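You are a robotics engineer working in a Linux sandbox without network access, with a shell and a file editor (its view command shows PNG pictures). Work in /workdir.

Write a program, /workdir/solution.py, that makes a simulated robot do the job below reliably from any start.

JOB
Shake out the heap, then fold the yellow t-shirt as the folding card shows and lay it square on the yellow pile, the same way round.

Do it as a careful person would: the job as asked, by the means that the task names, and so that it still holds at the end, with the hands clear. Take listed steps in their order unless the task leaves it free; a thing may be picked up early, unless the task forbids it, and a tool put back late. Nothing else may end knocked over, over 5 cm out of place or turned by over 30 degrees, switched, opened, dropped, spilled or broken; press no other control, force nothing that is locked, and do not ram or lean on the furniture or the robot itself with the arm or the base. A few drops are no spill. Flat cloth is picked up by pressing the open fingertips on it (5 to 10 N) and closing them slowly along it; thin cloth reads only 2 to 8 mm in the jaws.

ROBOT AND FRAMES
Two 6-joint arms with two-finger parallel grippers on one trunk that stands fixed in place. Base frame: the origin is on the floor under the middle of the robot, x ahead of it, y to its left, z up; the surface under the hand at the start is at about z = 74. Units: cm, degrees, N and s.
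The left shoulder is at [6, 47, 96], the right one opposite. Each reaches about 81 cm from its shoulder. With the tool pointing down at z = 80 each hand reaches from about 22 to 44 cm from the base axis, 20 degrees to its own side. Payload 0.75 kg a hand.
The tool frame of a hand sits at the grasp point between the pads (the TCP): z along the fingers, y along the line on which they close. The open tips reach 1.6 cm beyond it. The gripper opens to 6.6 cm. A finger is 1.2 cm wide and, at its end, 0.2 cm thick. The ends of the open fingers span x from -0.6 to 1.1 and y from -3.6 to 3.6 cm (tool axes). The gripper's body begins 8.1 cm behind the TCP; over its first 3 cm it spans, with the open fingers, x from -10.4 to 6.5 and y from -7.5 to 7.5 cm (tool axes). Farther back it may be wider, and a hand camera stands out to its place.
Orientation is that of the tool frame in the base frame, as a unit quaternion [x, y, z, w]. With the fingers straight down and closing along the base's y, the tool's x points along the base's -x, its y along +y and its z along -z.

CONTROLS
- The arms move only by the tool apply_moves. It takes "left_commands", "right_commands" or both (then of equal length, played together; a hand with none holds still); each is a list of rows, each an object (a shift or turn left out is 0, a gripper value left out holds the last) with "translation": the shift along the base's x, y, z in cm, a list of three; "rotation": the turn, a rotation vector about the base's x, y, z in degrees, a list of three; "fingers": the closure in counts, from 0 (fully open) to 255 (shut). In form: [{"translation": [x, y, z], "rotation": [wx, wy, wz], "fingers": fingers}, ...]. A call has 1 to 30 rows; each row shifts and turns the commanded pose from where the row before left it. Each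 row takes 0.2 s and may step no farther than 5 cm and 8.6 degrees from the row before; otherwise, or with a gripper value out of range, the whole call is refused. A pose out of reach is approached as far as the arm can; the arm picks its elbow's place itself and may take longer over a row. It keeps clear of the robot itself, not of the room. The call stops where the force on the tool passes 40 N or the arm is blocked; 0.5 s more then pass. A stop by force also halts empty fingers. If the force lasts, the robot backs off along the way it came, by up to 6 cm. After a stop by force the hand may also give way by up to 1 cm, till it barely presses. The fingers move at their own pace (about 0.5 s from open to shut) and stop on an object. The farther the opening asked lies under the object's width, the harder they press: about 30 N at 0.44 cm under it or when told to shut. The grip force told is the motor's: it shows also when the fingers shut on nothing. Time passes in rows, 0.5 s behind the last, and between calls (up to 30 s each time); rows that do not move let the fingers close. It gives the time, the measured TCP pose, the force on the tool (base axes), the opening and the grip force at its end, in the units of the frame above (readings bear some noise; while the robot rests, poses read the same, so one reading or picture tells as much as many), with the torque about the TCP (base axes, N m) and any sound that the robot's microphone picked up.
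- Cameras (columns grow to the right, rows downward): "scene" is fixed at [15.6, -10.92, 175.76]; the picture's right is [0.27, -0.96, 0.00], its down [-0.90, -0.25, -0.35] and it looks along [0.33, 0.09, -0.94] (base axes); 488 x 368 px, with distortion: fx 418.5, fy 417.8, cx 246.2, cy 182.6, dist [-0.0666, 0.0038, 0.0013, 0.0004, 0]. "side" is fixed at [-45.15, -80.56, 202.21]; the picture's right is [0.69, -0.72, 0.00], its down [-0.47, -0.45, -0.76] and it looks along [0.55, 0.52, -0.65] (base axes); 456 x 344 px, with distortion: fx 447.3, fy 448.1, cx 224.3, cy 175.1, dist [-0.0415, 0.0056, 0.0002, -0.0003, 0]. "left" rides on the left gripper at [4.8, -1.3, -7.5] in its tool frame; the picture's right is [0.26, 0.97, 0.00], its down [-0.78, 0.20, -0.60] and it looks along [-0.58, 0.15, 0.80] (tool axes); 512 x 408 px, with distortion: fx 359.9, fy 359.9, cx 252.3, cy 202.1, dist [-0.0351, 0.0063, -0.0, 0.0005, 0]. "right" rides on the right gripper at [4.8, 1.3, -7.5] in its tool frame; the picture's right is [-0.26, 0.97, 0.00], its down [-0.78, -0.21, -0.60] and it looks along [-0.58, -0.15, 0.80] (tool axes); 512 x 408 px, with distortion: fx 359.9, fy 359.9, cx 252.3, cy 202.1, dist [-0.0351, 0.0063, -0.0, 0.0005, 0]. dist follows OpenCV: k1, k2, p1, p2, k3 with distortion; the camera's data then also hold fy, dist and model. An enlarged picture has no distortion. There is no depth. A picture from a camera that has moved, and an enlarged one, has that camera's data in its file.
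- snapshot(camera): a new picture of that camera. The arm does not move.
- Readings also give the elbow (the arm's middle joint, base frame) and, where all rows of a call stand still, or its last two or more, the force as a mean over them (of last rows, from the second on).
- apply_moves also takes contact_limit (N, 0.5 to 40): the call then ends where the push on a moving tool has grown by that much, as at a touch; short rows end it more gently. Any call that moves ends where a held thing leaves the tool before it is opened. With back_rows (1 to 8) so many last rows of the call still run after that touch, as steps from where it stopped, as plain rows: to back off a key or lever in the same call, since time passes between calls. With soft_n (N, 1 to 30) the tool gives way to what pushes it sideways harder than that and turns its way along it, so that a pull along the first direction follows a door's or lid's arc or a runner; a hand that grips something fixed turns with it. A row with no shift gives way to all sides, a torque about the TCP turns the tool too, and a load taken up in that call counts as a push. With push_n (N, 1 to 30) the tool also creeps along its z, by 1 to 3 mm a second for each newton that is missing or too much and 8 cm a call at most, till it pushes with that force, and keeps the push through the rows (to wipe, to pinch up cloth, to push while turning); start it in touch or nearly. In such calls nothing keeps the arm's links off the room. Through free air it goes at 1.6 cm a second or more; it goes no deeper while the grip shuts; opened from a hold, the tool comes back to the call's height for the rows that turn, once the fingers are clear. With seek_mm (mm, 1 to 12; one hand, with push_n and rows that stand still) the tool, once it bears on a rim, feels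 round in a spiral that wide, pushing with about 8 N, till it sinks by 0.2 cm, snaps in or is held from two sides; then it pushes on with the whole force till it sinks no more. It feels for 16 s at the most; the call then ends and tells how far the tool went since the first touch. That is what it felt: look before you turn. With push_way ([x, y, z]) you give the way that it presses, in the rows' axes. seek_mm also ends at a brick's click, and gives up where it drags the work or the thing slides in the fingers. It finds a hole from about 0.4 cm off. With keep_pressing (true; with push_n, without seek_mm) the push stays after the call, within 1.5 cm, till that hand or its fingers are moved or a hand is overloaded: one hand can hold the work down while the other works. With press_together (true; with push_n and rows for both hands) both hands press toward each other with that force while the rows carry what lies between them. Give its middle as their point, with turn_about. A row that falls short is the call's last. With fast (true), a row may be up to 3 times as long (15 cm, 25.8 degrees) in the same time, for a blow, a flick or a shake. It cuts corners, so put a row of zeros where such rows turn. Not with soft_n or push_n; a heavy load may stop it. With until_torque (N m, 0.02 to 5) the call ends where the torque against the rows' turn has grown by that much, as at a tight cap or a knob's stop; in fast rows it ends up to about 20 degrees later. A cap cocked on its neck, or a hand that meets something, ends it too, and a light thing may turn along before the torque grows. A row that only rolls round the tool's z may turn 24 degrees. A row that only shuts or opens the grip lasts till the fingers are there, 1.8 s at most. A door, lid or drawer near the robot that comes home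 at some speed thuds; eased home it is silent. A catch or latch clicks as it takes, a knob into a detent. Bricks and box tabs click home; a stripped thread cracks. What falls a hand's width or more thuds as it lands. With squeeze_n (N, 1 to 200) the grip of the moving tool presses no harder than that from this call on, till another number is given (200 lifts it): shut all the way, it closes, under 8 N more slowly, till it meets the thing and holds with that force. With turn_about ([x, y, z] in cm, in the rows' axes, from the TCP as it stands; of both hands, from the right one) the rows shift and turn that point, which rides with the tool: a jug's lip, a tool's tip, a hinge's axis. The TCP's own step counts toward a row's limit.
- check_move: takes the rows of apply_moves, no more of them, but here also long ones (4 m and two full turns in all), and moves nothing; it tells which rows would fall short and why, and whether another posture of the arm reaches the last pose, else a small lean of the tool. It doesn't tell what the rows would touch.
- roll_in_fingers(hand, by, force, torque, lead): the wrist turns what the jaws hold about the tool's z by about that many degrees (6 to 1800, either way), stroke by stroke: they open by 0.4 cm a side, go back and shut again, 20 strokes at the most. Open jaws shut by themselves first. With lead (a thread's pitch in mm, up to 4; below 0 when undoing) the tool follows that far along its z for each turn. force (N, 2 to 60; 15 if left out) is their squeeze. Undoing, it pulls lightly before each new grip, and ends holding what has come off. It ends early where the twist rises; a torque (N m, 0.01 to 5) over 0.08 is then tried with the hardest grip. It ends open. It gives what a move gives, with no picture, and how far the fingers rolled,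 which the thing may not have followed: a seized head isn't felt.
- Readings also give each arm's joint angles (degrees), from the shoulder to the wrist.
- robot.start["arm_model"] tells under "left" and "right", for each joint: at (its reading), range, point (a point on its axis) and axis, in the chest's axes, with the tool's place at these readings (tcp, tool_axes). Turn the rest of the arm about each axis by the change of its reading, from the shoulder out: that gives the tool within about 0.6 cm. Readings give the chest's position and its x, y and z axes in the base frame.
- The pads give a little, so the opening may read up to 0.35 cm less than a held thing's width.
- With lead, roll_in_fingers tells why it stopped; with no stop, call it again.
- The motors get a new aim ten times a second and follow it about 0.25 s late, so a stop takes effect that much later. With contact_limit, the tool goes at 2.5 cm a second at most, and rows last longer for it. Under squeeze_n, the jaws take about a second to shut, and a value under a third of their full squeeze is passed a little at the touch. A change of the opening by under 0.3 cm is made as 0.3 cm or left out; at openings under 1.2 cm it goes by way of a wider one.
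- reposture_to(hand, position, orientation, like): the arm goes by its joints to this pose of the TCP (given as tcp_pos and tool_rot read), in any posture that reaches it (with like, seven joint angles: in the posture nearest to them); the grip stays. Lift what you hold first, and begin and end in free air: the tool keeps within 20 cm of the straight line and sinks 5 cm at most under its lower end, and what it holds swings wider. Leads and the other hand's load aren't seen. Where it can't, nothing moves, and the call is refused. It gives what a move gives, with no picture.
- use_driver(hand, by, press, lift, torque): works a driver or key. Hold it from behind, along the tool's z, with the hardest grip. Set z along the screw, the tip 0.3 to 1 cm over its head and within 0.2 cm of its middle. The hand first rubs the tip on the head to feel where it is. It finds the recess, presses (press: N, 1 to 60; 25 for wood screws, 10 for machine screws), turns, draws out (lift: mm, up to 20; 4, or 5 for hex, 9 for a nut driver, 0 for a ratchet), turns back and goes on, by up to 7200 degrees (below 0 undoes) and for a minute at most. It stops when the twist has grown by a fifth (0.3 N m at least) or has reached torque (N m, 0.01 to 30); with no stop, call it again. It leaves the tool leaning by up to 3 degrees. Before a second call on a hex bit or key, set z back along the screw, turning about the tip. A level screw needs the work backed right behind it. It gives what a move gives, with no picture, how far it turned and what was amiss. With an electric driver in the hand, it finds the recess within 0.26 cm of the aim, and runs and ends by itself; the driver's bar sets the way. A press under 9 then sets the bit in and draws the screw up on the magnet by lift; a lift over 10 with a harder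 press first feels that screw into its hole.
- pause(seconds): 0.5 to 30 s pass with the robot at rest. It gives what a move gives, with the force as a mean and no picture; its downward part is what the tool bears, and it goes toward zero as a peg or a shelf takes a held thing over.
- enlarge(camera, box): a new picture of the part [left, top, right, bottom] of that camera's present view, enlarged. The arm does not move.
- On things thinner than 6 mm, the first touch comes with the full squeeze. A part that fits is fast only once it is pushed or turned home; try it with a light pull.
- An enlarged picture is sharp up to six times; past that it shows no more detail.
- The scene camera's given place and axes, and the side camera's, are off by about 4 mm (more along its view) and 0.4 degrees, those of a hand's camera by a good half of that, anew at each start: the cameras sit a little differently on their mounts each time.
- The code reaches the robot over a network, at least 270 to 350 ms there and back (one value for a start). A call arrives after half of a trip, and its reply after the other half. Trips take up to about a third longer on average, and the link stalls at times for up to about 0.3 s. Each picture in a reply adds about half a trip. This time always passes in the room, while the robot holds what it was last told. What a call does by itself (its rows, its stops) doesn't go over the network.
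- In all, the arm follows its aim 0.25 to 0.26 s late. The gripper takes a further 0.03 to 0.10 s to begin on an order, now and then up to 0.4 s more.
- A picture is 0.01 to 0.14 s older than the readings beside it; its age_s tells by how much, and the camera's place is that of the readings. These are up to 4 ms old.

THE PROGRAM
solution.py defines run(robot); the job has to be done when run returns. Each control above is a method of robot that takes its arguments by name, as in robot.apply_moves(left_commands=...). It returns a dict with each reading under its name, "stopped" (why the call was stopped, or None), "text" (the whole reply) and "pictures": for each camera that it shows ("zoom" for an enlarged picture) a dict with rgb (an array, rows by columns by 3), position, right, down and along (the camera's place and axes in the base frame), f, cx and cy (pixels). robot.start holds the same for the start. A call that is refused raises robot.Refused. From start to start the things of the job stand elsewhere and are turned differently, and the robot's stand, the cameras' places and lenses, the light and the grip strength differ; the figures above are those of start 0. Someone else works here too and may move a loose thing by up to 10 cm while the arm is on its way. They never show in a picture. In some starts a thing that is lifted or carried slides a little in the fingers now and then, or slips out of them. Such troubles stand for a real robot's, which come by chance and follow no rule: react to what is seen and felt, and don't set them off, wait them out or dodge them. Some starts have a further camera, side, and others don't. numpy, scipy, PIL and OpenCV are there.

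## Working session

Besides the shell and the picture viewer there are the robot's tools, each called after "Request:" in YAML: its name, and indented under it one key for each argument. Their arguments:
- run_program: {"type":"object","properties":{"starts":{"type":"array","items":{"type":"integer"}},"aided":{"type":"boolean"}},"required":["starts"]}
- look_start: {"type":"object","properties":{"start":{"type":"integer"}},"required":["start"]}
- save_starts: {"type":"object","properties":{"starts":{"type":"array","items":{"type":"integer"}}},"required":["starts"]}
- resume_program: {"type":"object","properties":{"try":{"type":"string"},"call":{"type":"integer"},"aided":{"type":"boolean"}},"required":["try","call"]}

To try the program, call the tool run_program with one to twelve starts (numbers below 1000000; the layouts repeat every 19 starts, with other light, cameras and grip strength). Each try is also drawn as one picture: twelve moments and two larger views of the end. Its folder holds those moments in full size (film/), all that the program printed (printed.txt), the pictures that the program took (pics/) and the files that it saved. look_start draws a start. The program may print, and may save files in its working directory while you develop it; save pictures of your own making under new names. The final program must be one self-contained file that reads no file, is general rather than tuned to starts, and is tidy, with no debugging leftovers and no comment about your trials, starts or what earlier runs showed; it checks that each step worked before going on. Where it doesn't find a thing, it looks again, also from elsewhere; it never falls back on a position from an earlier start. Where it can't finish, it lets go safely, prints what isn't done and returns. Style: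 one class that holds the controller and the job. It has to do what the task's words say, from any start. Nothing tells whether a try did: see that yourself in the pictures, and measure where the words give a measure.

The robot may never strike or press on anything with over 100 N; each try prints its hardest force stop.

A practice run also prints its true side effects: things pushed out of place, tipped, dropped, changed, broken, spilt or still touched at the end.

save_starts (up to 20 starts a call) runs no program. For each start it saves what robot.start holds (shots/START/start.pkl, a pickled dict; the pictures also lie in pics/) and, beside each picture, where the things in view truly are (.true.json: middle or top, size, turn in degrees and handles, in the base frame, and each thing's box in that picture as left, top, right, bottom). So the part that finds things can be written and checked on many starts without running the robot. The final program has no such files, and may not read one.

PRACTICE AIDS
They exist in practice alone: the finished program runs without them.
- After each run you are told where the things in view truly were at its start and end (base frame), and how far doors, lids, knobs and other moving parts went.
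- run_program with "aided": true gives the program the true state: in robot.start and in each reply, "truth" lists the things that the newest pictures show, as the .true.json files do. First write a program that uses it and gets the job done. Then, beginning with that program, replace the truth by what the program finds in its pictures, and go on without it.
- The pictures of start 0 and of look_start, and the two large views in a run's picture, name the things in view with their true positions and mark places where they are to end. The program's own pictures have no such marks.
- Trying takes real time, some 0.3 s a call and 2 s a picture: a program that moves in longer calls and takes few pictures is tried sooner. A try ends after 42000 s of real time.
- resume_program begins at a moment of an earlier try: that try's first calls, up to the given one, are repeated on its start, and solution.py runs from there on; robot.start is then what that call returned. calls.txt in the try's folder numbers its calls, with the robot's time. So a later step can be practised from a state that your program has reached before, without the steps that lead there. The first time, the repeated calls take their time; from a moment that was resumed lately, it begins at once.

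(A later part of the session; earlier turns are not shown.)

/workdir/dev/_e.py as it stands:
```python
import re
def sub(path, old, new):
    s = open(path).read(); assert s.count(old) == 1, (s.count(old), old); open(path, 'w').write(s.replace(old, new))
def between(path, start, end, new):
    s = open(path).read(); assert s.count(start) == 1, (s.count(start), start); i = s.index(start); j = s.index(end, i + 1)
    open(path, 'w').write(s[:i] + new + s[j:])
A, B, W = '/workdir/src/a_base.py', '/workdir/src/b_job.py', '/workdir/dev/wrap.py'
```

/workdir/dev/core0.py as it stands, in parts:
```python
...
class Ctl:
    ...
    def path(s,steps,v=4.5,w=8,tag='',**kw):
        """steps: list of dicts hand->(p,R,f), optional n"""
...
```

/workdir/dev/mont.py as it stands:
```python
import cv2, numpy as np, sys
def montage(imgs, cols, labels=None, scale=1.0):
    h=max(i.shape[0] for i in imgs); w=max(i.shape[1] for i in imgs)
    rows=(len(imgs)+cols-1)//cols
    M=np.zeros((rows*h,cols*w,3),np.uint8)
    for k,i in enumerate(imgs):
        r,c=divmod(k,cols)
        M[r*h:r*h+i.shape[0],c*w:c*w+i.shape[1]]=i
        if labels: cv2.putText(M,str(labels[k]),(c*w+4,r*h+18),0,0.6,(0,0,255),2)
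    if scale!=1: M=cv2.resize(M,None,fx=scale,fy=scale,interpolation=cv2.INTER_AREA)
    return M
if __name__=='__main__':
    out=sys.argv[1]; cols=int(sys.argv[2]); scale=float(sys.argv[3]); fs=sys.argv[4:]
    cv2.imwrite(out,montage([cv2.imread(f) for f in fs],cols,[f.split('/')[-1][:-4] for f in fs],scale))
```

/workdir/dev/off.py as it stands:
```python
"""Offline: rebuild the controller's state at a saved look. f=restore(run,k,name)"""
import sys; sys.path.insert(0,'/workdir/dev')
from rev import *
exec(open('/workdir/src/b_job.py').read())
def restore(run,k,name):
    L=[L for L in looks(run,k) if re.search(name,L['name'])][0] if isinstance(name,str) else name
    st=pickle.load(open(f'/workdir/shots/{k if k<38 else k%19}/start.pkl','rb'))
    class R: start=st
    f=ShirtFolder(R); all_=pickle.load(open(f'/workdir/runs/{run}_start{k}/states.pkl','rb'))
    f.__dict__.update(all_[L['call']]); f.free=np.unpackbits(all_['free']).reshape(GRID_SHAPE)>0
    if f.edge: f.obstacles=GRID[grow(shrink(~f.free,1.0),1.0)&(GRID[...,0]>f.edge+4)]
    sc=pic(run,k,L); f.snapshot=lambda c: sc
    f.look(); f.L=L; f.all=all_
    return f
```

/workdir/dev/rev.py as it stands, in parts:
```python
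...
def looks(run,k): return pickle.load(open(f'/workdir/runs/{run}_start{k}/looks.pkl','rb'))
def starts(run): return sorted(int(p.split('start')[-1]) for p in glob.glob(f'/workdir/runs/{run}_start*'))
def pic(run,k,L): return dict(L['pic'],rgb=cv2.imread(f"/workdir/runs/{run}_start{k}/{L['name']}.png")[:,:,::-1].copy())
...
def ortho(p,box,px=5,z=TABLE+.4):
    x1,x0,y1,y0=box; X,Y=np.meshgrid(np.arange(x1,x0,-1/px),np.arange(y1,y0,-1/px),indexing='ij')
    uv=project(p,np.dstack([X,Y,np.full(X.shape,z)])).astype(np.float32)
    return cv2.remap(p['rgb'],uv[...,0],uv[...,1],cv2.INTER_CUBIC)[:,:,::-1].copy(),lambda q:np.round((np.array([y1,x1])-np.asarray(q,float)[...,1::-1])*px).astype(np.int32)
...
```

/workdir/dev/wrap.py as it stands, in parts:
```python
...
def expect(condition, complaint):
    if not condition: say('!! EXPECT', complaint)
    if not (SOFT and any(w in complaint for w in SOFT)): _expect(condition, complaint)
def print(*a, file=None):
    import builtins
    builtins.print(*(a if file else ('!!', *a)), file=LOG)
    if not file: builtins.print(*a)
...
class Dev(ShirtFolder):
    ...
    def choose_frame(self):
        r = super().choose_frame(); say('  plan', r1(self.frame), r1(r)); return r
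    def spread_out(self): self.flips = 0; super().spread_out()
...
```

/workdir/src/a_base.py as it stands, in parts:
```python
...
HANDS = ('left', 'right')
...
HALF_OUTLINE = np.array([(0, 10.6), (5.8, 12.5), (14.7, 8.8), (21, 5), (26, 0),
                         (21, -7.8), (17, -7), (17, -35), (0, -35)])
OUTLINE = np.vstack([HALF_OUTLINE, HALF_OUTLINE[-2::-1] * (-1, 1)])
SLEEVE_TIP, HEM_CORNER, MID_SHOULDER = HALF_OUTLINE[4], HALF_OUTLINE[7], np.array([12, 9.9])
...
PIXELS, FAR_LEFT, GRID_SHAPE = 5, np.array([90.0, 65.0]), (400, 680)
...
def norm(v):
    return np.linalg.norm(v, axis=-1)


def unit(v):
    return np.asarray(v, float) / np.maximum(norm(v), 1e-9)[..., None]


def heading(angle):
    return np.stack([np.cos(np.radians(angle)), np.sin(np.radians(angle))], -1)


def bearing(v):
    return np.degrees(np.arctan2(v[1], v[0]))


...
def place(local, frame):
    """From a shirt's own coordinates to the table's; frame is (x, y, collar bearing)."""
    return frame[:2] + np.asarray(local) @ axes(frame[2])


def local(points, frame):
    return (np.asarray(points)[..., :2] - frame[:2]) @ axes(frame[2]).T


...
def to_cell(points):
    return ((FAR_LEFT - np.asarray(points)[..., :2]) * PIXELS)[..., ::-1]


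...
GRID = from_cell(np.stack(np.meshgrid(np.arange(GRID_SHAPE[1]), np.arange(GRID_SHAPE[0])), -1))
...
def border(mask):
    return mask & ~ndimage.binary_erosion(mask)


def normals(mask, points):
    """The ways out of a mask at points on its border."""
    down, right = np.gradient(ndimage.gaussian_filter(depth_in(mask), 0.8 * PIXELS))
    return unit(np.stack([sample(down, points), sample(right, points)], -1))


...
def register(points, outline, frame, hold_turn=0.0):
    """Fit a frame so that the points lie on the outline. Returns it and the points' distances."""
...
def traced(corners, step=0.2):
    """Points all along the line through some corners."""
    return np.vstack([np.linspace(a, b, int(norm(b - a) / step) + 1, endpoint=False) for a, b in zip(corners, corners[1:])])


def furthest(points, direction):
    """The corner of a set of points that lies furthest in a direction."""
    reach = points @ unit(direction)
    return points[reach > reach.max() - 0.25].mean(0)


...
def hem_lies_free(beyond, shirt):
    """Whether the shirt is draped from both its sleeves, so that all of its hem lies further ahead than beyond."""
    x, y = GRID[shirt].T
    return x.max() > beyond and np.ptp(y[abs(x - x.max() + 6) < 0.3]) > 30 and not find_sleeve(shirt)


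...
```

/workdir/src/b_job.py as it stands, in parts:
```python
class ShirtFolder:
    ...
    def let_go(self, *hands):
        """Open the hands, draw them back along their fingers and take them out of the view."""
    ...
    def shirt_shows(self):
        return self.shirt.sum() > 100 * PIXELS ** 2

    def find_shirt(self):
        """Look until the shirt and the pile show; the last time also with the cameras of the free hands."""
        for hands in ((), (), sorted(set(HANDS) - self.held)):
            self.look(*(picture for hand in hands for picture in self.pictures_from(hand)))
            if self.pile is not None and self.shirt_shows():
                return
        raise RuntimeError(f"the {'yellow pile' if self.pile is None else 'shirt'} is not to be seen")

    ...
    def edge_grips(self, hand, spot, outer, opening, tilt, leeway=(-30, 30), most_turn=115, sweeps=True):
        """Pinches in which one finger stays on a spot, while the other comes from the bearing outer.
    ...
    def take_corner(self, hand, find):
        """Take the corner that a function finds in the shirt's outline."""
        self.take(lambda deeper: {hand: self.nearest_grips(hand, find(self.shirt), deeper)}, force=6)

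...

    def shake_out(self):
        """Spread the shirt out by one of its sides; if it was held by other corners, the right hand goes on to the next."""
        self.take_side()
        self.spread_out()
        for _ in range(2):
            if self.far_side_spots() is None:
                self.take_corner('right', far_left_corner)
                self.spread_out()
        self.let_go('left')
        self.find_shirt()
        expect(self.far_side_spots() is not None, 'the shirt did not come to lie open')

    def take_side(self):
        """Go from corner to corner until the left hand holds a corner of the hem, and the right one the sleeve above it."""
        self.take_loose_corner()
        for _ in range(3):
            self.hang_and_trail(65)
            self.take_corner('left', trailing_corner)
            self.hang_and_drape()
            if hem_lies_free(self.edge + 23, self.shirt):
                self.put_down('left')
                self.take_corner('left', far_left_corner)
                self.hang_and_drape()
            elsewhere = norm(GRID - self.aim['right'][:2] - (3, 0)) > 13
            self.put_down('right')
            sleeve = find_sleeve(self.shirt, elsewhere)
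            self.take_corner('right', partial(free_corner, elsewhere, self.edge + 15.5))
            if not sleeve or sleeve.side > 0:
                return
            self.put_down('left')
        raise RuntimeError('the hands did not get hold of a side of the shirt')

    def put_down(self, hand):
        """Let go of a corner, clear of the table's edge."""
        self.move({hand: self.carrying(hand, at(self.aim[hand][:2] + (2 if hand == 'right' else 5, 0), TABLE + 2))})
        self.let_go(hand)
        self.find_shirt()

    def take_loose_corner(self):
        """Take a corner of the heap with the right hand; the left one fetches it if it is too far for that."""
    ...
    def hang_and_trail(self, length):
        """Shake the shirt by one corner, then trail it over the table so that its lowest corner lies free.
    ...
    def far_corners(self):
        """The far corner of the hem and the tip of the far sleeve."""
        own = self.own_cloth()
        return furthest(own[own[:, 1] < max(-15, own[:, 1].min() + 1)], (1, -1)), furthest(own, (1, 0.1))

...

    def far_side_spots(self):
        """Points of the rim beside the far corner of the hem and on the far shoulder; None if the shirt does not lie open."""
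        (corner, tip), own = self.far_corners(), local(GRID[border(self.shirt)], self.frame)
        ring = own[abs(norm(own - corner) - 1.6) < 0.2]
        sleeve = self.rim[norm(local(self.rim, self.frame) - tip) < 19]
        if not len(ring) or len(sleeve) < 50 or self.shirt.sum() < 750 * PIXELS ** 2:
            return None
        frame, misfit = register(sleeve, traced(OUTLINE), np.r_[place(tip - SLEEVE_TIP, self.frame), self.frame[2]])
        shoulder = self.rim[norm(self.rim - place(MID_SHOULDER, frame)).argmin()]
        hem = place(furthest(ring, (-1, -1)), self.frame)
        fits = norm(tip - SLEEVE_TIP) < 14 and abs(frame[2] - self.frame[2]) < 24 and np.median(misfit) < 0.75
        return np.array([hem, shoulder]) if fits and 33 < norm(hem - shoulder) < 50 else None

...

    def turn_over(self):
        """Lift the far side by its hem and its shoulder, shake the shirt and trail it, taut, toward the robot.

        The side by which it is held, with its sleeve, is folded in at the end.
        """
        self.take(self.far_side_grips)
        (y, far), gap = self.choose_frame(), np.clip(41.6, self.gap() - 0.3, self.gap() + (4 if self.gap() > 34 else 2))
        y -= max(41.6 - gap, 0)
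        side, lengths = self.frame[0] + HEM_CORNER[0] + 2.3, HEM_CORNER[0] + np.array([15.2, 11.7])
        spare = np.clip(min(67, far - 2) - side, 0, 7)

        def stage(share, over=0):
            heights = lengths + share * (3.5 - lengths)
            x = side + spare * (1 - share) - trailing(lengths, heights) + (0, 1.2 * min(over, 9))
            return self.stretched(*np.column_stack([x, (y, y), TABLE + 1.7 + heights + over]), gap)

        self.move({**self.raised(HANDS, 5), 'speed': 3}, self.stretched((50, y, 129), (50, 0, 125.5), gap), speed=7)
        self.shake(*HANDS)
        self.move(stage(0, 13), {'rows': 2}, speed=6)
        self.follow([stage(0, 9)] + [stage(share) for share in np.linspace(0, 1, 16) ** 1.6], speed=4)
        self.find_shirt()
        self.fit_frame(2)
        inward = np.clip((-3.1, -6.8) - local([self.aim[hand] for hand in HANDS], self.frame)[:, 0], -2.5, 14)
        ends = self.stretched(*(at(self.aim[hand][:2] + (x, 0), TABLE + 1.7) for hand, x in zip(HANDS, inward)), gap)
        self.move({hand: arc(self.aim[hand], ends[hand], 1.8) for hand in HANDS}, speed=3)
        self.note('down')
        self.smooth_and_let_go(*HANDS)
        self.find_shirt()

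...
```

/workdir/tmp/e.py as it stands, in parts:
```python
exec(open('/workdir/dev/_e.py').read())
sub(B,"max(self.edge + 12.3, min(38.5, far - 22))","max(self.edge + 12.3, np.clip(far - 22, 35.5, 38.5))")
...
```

View /workdir/tmp/a.png

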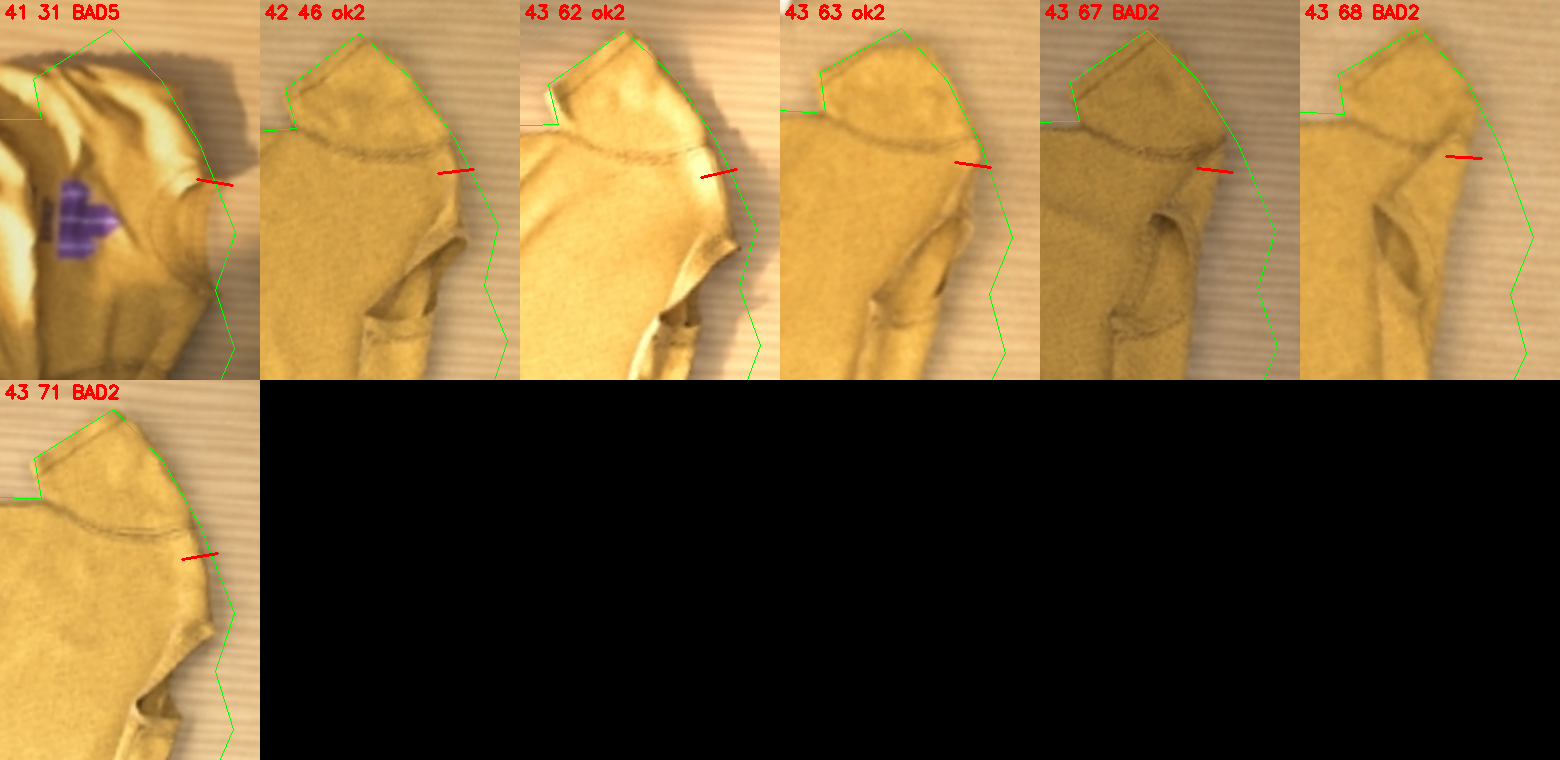

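```bash
cd /workdir && python - <<'E'
exec(open('/workdir/dev/_e.py').read())
between(B,'''    def far_side_spots(self):''','''    def turn_over''','''    def far_side(self):
        """Points of the rim beside the far corner of the hem and on the far shoulder; None if the shirt does not lie open.

        Where the collar has flopped over, the second point lies further out, where the shoulder is flat.
        """
        (corner, tip), own = self.far_corners(), local(GRID[border(self.shirt)], self.frame)
        ring = own[abs(norm(own - corner) - 1.6) < 0.2]
        sleeve = self.rim[norm(local(self.rim, self.frame) - tip + (0, 2)) < 15]
        if not len(ring) or len(sleeve) < 50 or self.shirt.sum() < 750 * PIXELS ** 2:
            return None
        frame, misfit = register(sleeve, traced(OUTLINE), np.r_[place(tip - SLEEVE_TIP, self.frame), self.frame[2]])
        seam = traced([MID_SHOULDER, *HALF_OUTLINE[2:4]])
        distance, nearest = cKDTree(self.rim).query(place(seam, frame))
        flat = (distance < 1.6).argmax()
        spots = np.array([place(furthest(ring, (-1, -1)), self.frame), self.rim[nearest[flat]]])
        fits = norm(tip - SLEEVE_TIP) < 14 and abs(frame[2] - self.frame[2]) < 24 and np.median(misfit) < 0.6
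        return SimpleNamespace(spots=spots, shoulder=seam[flat]) if fits and 33 < norm(spots[0] - spots[1]) < 50 else None

    def far_side_grips(self, deeper):
        side = self.far_side()
        expect(side, 'the shirt does not lie open')
        along = unit(side.spots[0] - side.spots[1])
        ways = unit(normals(self.shirt, side.spots) + (along, -along))
        return {hand: self.edge_grips(hand, spot - (inside + deeper) * way, bearing(way), inside + 1.55 + deeper, 5)
                for hand, spot, way, inside in zip(HANDS, side.spots, ways, (2.4, 2.0))}

''')
sub(B,'''        (y, far), gap = self.choose_frame(), np.clip(41.6, self.gap() - 0.3, self.gap() + (4 if self.gap() > 34 else 2))
        y -= max(41.6 - gap, 0)
        side, lengths = self.frame[0] + HEM_CORNER[0] + 2.3, HEM_CORNER[0] + np.array([15.2, 11.7])
''','''        held = np.array([HEM_CORNER + (-1.8, 1.8), self.far_side().shoulder - (0.3, 1.5)])
        (y, far), taut = self.choose_frame(), np.ptp(held[:, 1])
        gap = np.clip(taut, self.gap() - 0.3, self.gap() + (4 if self.gap() > 34 else 2))
        y -= max(taut - gap, 0)
        side, lengths = self.frame[0] + HEM_CORNER[0] + 2.3, HEM_CORNER[0] + held[:, 0]
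''')
sub(B,"inward = np.clip((-3.1, -6.8) - local(","inward = np.clip(held[:, 0] - 18.4 - local(")
between(B,'''    def shake_out(self):''','''        for _ in range(3):
            self.hang_and_trail(65)''','''    def shake_out(self):
        """Spread the shirt out by one of its sides; if it was held by other corners, the hands go on to the next."""
        self.take_loose_corner()
        for _ in range(2):
            self.take_side()
            self.spread_out()
            if not self.far_side() and not hem_lies_free(self.edge + 23, self.shirt):
                self.take_corner('right', far_left_corner)
                self.spread_out()
            lies_open = self.far_side()
            self.let_go('left')
            self.find_shirt()
            if lies_open or self.far_side():
                return
            self.take_corner('right', lambda shirt: furthest(GRID[shirt], (-1, 1)))
        raise RuntimeError('the shirt did not come to lie open')

    def take_side(self):
        """Go from corner to corner until the left hand holds a corner of the hem, and the right one the sleeve above it."""
''')
E
grep -n "far_side_spots" src/*.py dev/wrap.py; cat tmp/l2.py
```

```text
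"""Accepted first lays with what came of them."""
import sys; sys.path.insert(0,'/workdir/dev')
from rev import *
good=[];bad=[]
for run in sys.argv[1].split(','):
    for k in starts(run):
        LL=looks(run,k); names=[L['name'][4:] for L in LL]
        for i,L in enumerate(LL[:-1]):
            if names[i+1]=='turn_over' and names[i]!='turn_over':
                j=i+1
                while j<len(LL) and names[j]=='turn_over': j+=1
                if j==len(LL): continue
                ok=names[j].startswith('fold')
                (good if ok else bad).append((draw(run,k,L,box=(72,18,20,-45),px=2.7,rim=False,outline=False),f"{run[1:]} {k} {'ok' if ok else 'BAD'}{(j-i-1)//2}"))
al=good+bad; print(len(good),len(bad))
cv2.imwrite('tmp/a.png',montage([a for a,_ in al],9,[b for _,b in al],1))
```

```bash
cd /workdir && python - <<'E'
exec(open('/workdir/dev/_e.py').read())
sub(B,'''            lies_open = self.far_side()
            self.let_go('left')
            self.find_shirt()
            if lies_open or self.far_side():
                return
            self.take_corner('right', lambda''','''            if self.far_side():
                self.let_go('left')
                self.find_shirt()
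                return
            self.put_down('left')
            self.take_corner('right', lambda''')
E
cat > tmp/l4.py <<'E'
import sys; sys.path.insert(0,'/workdir/dev')
from off import *
ims=[];lab=[]
for run in sys.argv[1].split(','):
    for k in starts(run):
        LL=looks(run,k); names=[L['name'][4:] for L in LL]+['']
        for i,L in enumerate(LL):
            if names[i]=='spread_out' or (names[i]=='turn_over' and L['grips'] and names[i+1]=='turn_over'):
                f=restore(run,k,L)
                if not f.shirt_shows(): continue
                s=f.far_side(); was=not L['grips'] or names[i]=='turn_over'
                if not s or s.shoulder[0]>12.1 or not was:
                    o=f.view.rgb[:,:,::-1].copy(); o[border(f.shirt)]=(255,0,0)
                    if s:
                        for p in s.spots: cv2.circle(o,tuple(to_cell(p).astype(int).tolist()),4,(0,0,255),2)
                    ims.append(cv2.resize(o[90:370,210:560],None,fx=.66,fy=.66,interpolation=cv2.INTER_AREA)); lab.append(f"{run[1:]} {k} {L['name'][:5]} {round(s.shoulder[0],1) if s else 'hem' if hem_lies_free(f.edge+23,f.shirt) else 'no'}")
cv2.imwrite('tmp/a.png',montage(ims,8,lab,1)); print(len(ims))
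E
python tmp/l4.py 041,042,043
```

```text
52
```

View /workdir/tmp/a.png

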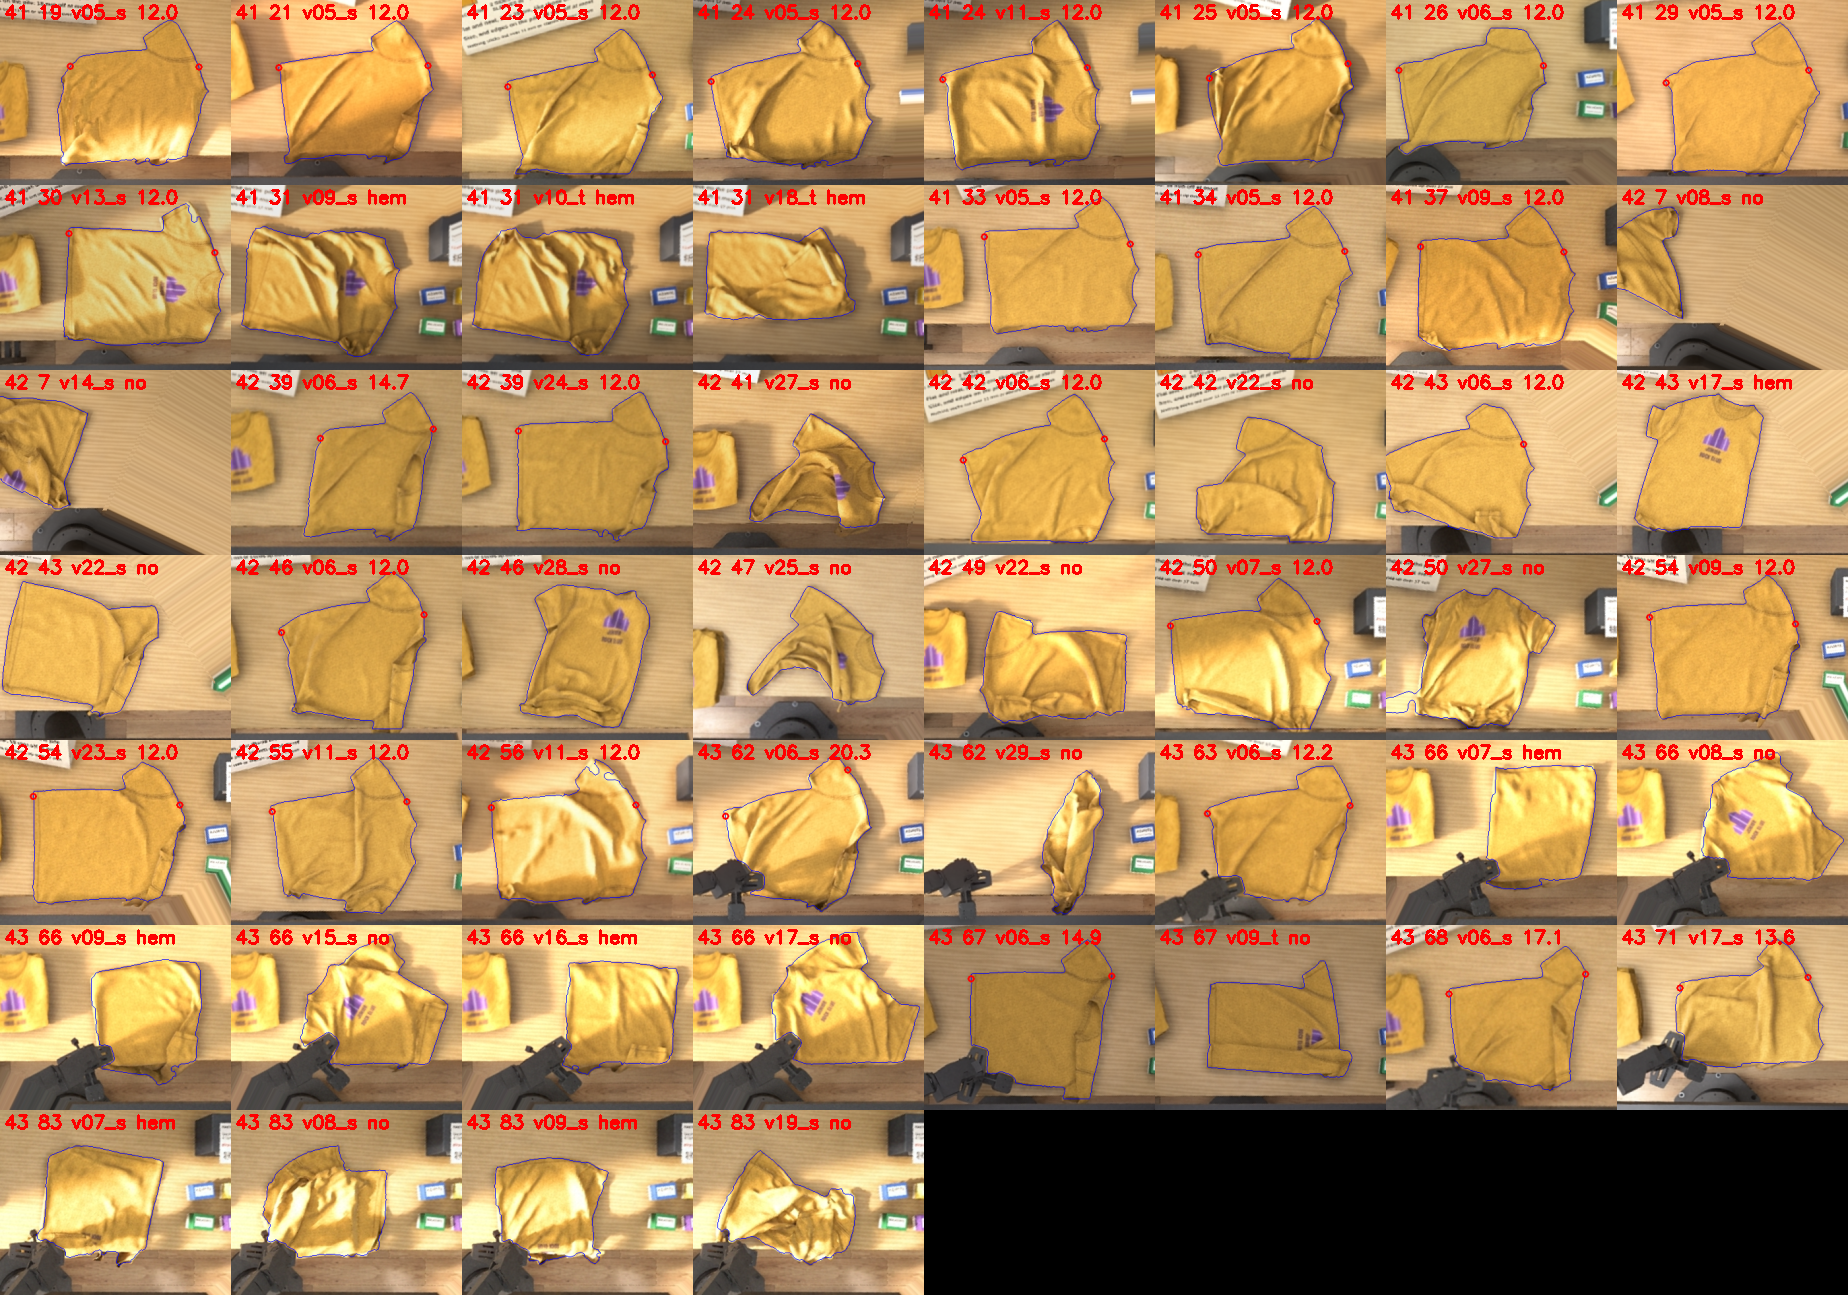

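```bash
cd /workdir && python - <<'E'
exec(open('/workdir/dev/_e.py').read())
sub(B,'''        distance, nearest = cKDTree(self.rim).query(place(seam, frame))
        flat = (distance < 1.6).argmax()
        spots = np.array([place(furthest(ring, (-1, -1)), self.frame), self.rim[nearest[flat]]])
''','''        distance, nearest = cKDTree(own).query(local(place(seam, frame), self.frame))
        flat = (distance < 1.6).argmax()
        spots = place([furthest(ring, (-1, -1)), own[nearest[flat]]], self.frame)
''')
E
cat tmp/st.py; python tmp/st.py 043 hem,hang,laid,stack 57 72 62; grep -h "  at \|^  pinch" runs/043_start57/log.txt | sed -n '8,11p'
```

```text
import sys; sys.path.insert(0,'/workdir/dev')
from rev import *
run=sys.argv[1]; tags=sys.argv[2].split(','); ims=[];lab=[]; S=int(os.environ.get('S',260))
for k in map(int,sys.argv[3:]):
    for tag in tags:
        t,cam=tag.split(':') if ':' in tag else (tag,'scene')
        fs=sorted(glob.glob(f'/workdir/runs/{run}_start{k}/z_{t}*_{cam}.png'),key=lambda f:int(re.search(r'(\d+)_\w+.png',f).group(1)) if re.search(r'(\d+)_\w+.png',f) else 0)
        im=cv2.imread(fs[-1]) if fs else np.zeros((S,S,3),np.uint8)
        s=S/max(im.shape[:2]); im=cv2.resize(im,None,fx=s,fy=s,interpolation=cv2.INTER_AREA); o=np.zeros((S,S,3),np.uint8); o[:im.shape[0],:im.shape[1]]=im[:S,:S]
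        ims.append(o); lab.append(f'{k} {tag}')
cv2.imwrite('/workdir/tmp/a.png',montage(ims,len(tags),lab,1))
  pinch {'left': [34.0, -7.8, 74.0, 23.8, -5.5, -47.9], 'right': [46.5, -7.6, 74.0, -6.6, 6.1, 47.2]} [6.4, 6.4]
  at hang {'left': [7.7, -12.5, 99.0], 'right': [-9.1, -11.8, 97.0]} [0.43, 0.78]
  at laid {'left': [7.5, 5.3, 81.9], 'right': [-8.8, 4.8, 82.1]} [0.43, 0.78]
  pinch {'left': [38.2, 23.9, 78.1, 0.0, 0.0, -35.7]} [4.5]
```

```bash
cd /workdir && S=330 python tmp/st.py 043 hem,hang:side,laid,laid:side,stack 57 72 62 64 && echo ok
```

```text
ok
```

View /workdir/tmp/a.png

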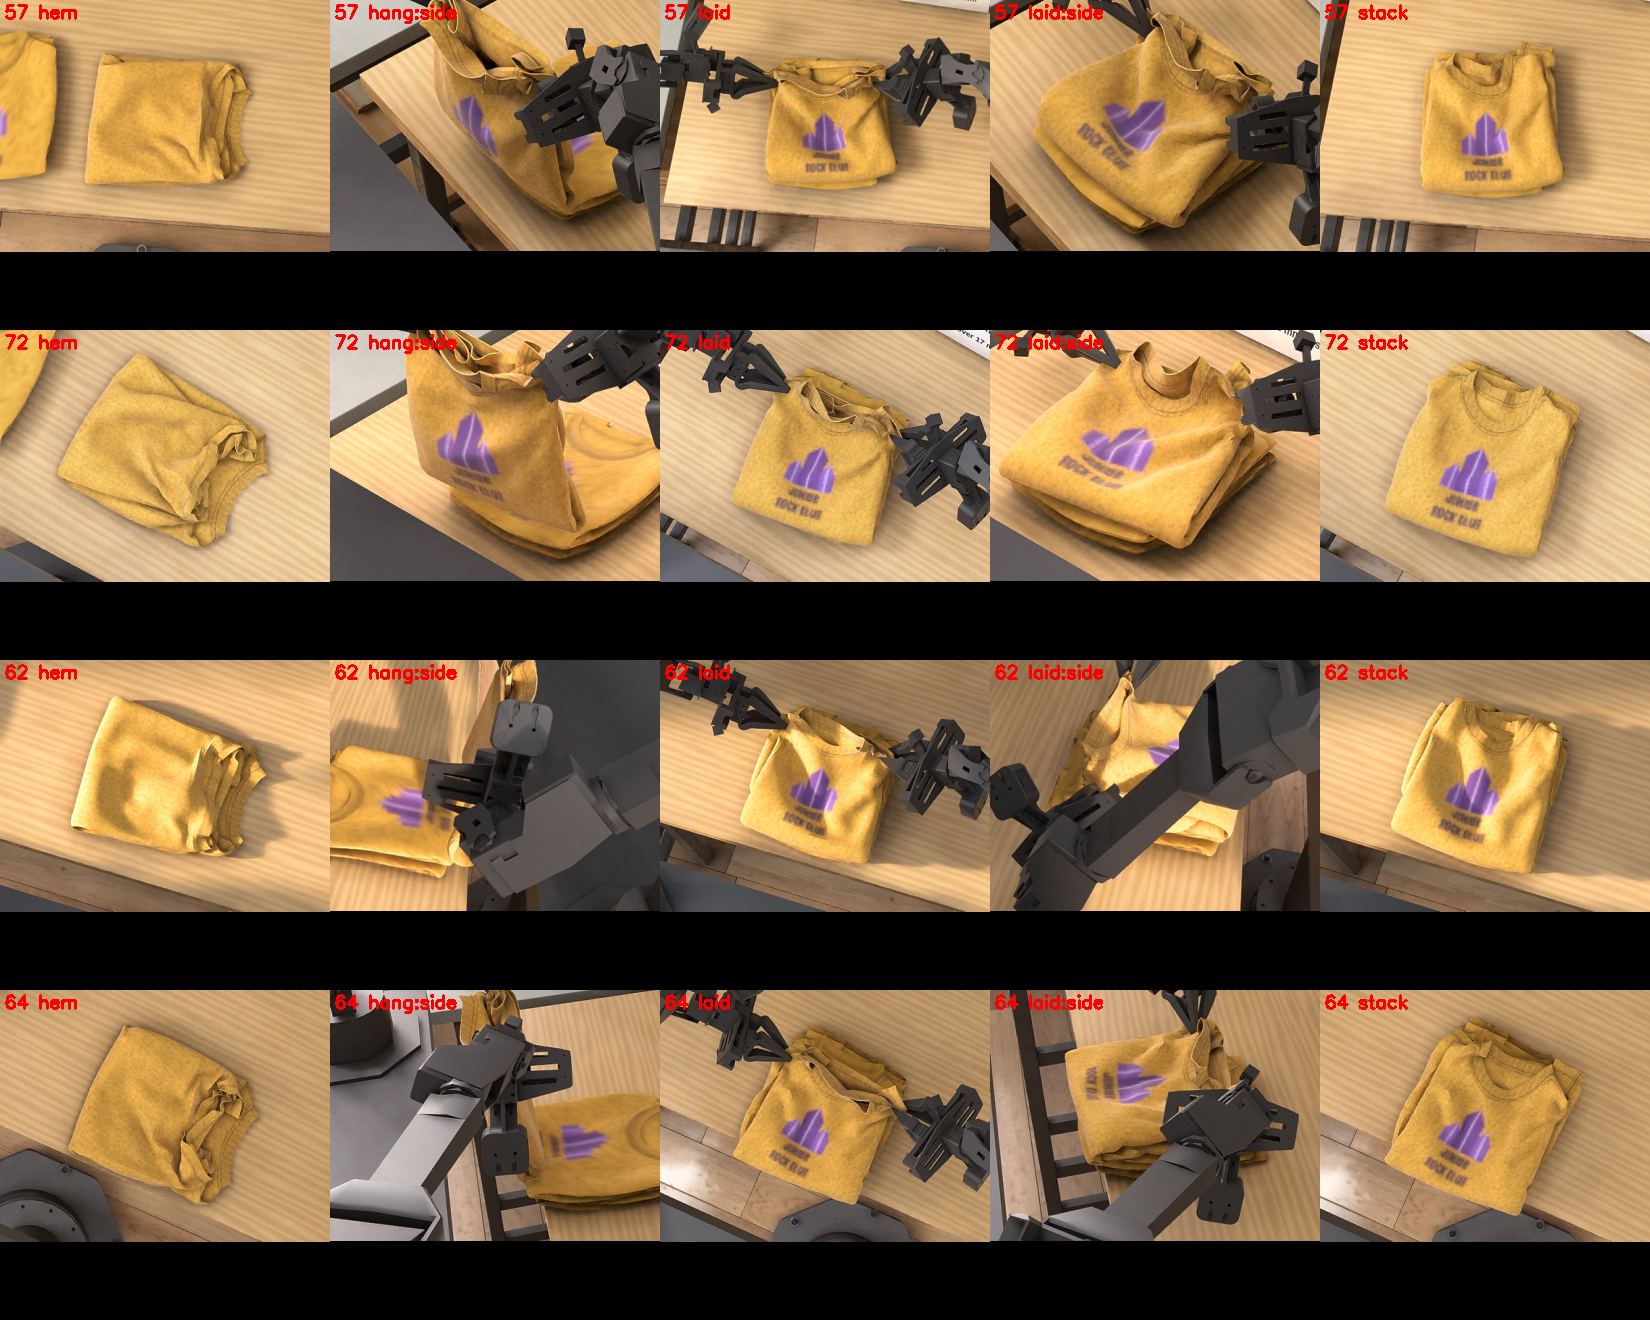

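```bash
cd /workdir && cat > tmp/tw.py <<'E'
"""Trailing-corner pinches: where the true seam lies from the pinch, and the twist after the first lay."""
import sys; sys.path.insert(0,'/workdir/dev')
from rev import *
ims=[];lab=[]
for run in sys.argv[1].split(','):
    for k in starts(run):
        LL=looks(run,k); names=[L['name'][4:] for L in LL]
        for i,L in enumerate(LL):
            if names[i]=='hang_and_trail' and L['grips']:
                j=next((j for j in range(i+1,len(LL)) if names[j] in('turn_over','hang_and_trail','take_loose_corner')),None)
                if j is None or names[j]!='turn_over' or names[i:j].count('spread_out')!=1: continue
                g,op=L['grips'][-1]; C=np.array(L['T']['own_corners'])[:2]; c=norm(C[:,:2]-g[:2]).argmin()
                D=LL[i+1]
                if 'left' not in D['held']: continue
                held=norm(np.array(D['T']['own_corners'])[c]-D['held']['left'][:3])
                F=LL[j-1]; gg=F['grips'][0][0]; far=np.array(F['T']['own_corners'])[1-c]-gg[:3]
                e=j
                while e<len(LL) and names[e]=='turn_over': e+=1
                res='?' if e==len(LL) else 'ok' if names[e].startswith('fold') else 'BAD'
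                o,cc=ortho(pic(run,k,L),(g[0]+11,g[0]-11,g[1]+7,g[1]-13),9)
                for p in C: cv2.circle(o,tuple(cc(p).tolist()),5,(0,160,0),2)
                cv2.line(o,*(tuple(cc(g[:2]+s*op/2*heading(g[5]+90)).tolist()) for s in(1,-1)),(0,0,255),2)
                ims.append(o); lab.append(f'{k} {res} {held:.1f} {far[0]:.1f}')
cv2.imwrite('tmp/a.png',montage(ims,10,lab,1)); print(len(ims))
E
python tmp/tw.py 041,042,043
```

```text
36
```

View /workdir/tmp/a.png

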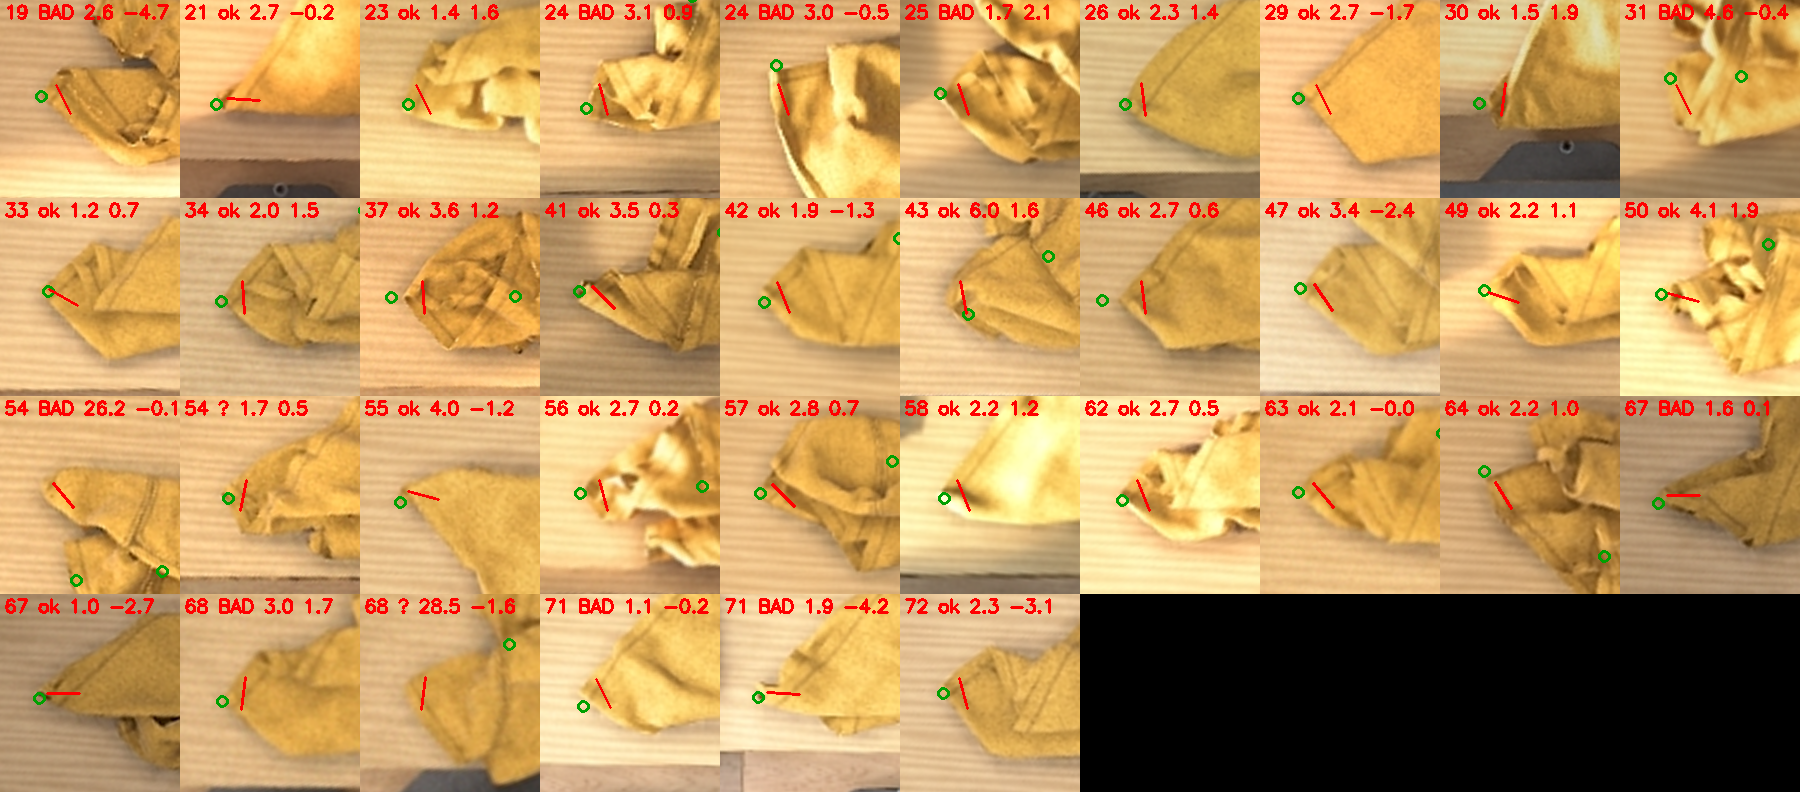

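```bash
cd /workdir && PX=4.2 COLS=5 python dev/rev.py 043 'shake_out|make_room|turn_over' 71 && grep "ready\|widths" runs/043_start71/log.txt | cut -c1-260
```

```text
12
  widths [0.51] {'right': [-0.1, 0.3]} gap 68.2
  widths [0.34] {'left': [0.4, -0.0]} gap 44.4
  widths [0.31] {'right': [0.7, 0.3]} gap 27.8
  widths [0.17, 0.24] {'left': [0.7, 0.1], 'right': [0.2, -0.1]} gap 39.1
  ready False flip 1 area 1275 purple 6.6 misfit [0.8, 2.1, 2.7, 4.0, -1.8, -2.4] [40.2, -28.2, -100.8] truth [[10.7, -34.0], [-6.8, -32.1], [3.4, 2.6], [25.3, -4.4]]
  widths [0.31, 0.27] {'left': [0.9, 0.2], 'right': [0.0, 0.1]} gap 36.3
  ready False flip 2 area 1272 purple 0.0 misfit [0.5, 1.7, 3.3, 4.7, 0.1, -1.7] [39.9, -29.8, -97.6] truth [[-9.3, -33.1], [9.1, -34.5], [25.9, -4.9], [5.2, 0.7]]
  widths [0.41] {'right': [0.3, 0.2]} gap 105.0
  widths [0.17] {'left': [0.2, 0.0]} gap 49.4
  widths [0.44] {'right': [0.3, 0.3]} gap 26.9
  widths [0.37, 0.24] {'left': [0.5, -0.2], 'right': [0.1, -0.1]} gap 35.4
  ready False flip 1 area 1251 purple 0.0 misfit [0.8, 1.6, 3.0, 4.4, -2.3, -1.3] [40.2, -28.9, -97.5] truth [[9.9, -33.5], [-6.8, -27.4], [4.8, 2.8], [26.0, -3.6]]
  widths [0.44, 0.27] {'left': [0.5, -0.2], 'right': [0.1, -0.1]} gap 35.6
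  ready False flip 2 area 1306 purple 0.0 misfit [0.4, 1.2, 1.6, 2.7, -0.6, -1.0] [42.9, -30.1, -92.6] truth [[-6.6, -33.8], [8.9, -34.0], [24.8, -2.4], [3.9, 1.0]]
  widths [0.34] {'right': [0.7, 0.0]} gap 106.2
  widths [0.24] {'left': [0.2, -0.1]} gap 51.1
  widths [0.31] {'right': [0.4, 0.6]} gap 27.2
  widths [0.37, 0.48] {'left': [0.5, -0.3], 'right': [0.2, -0.4]} gap 38.3
```

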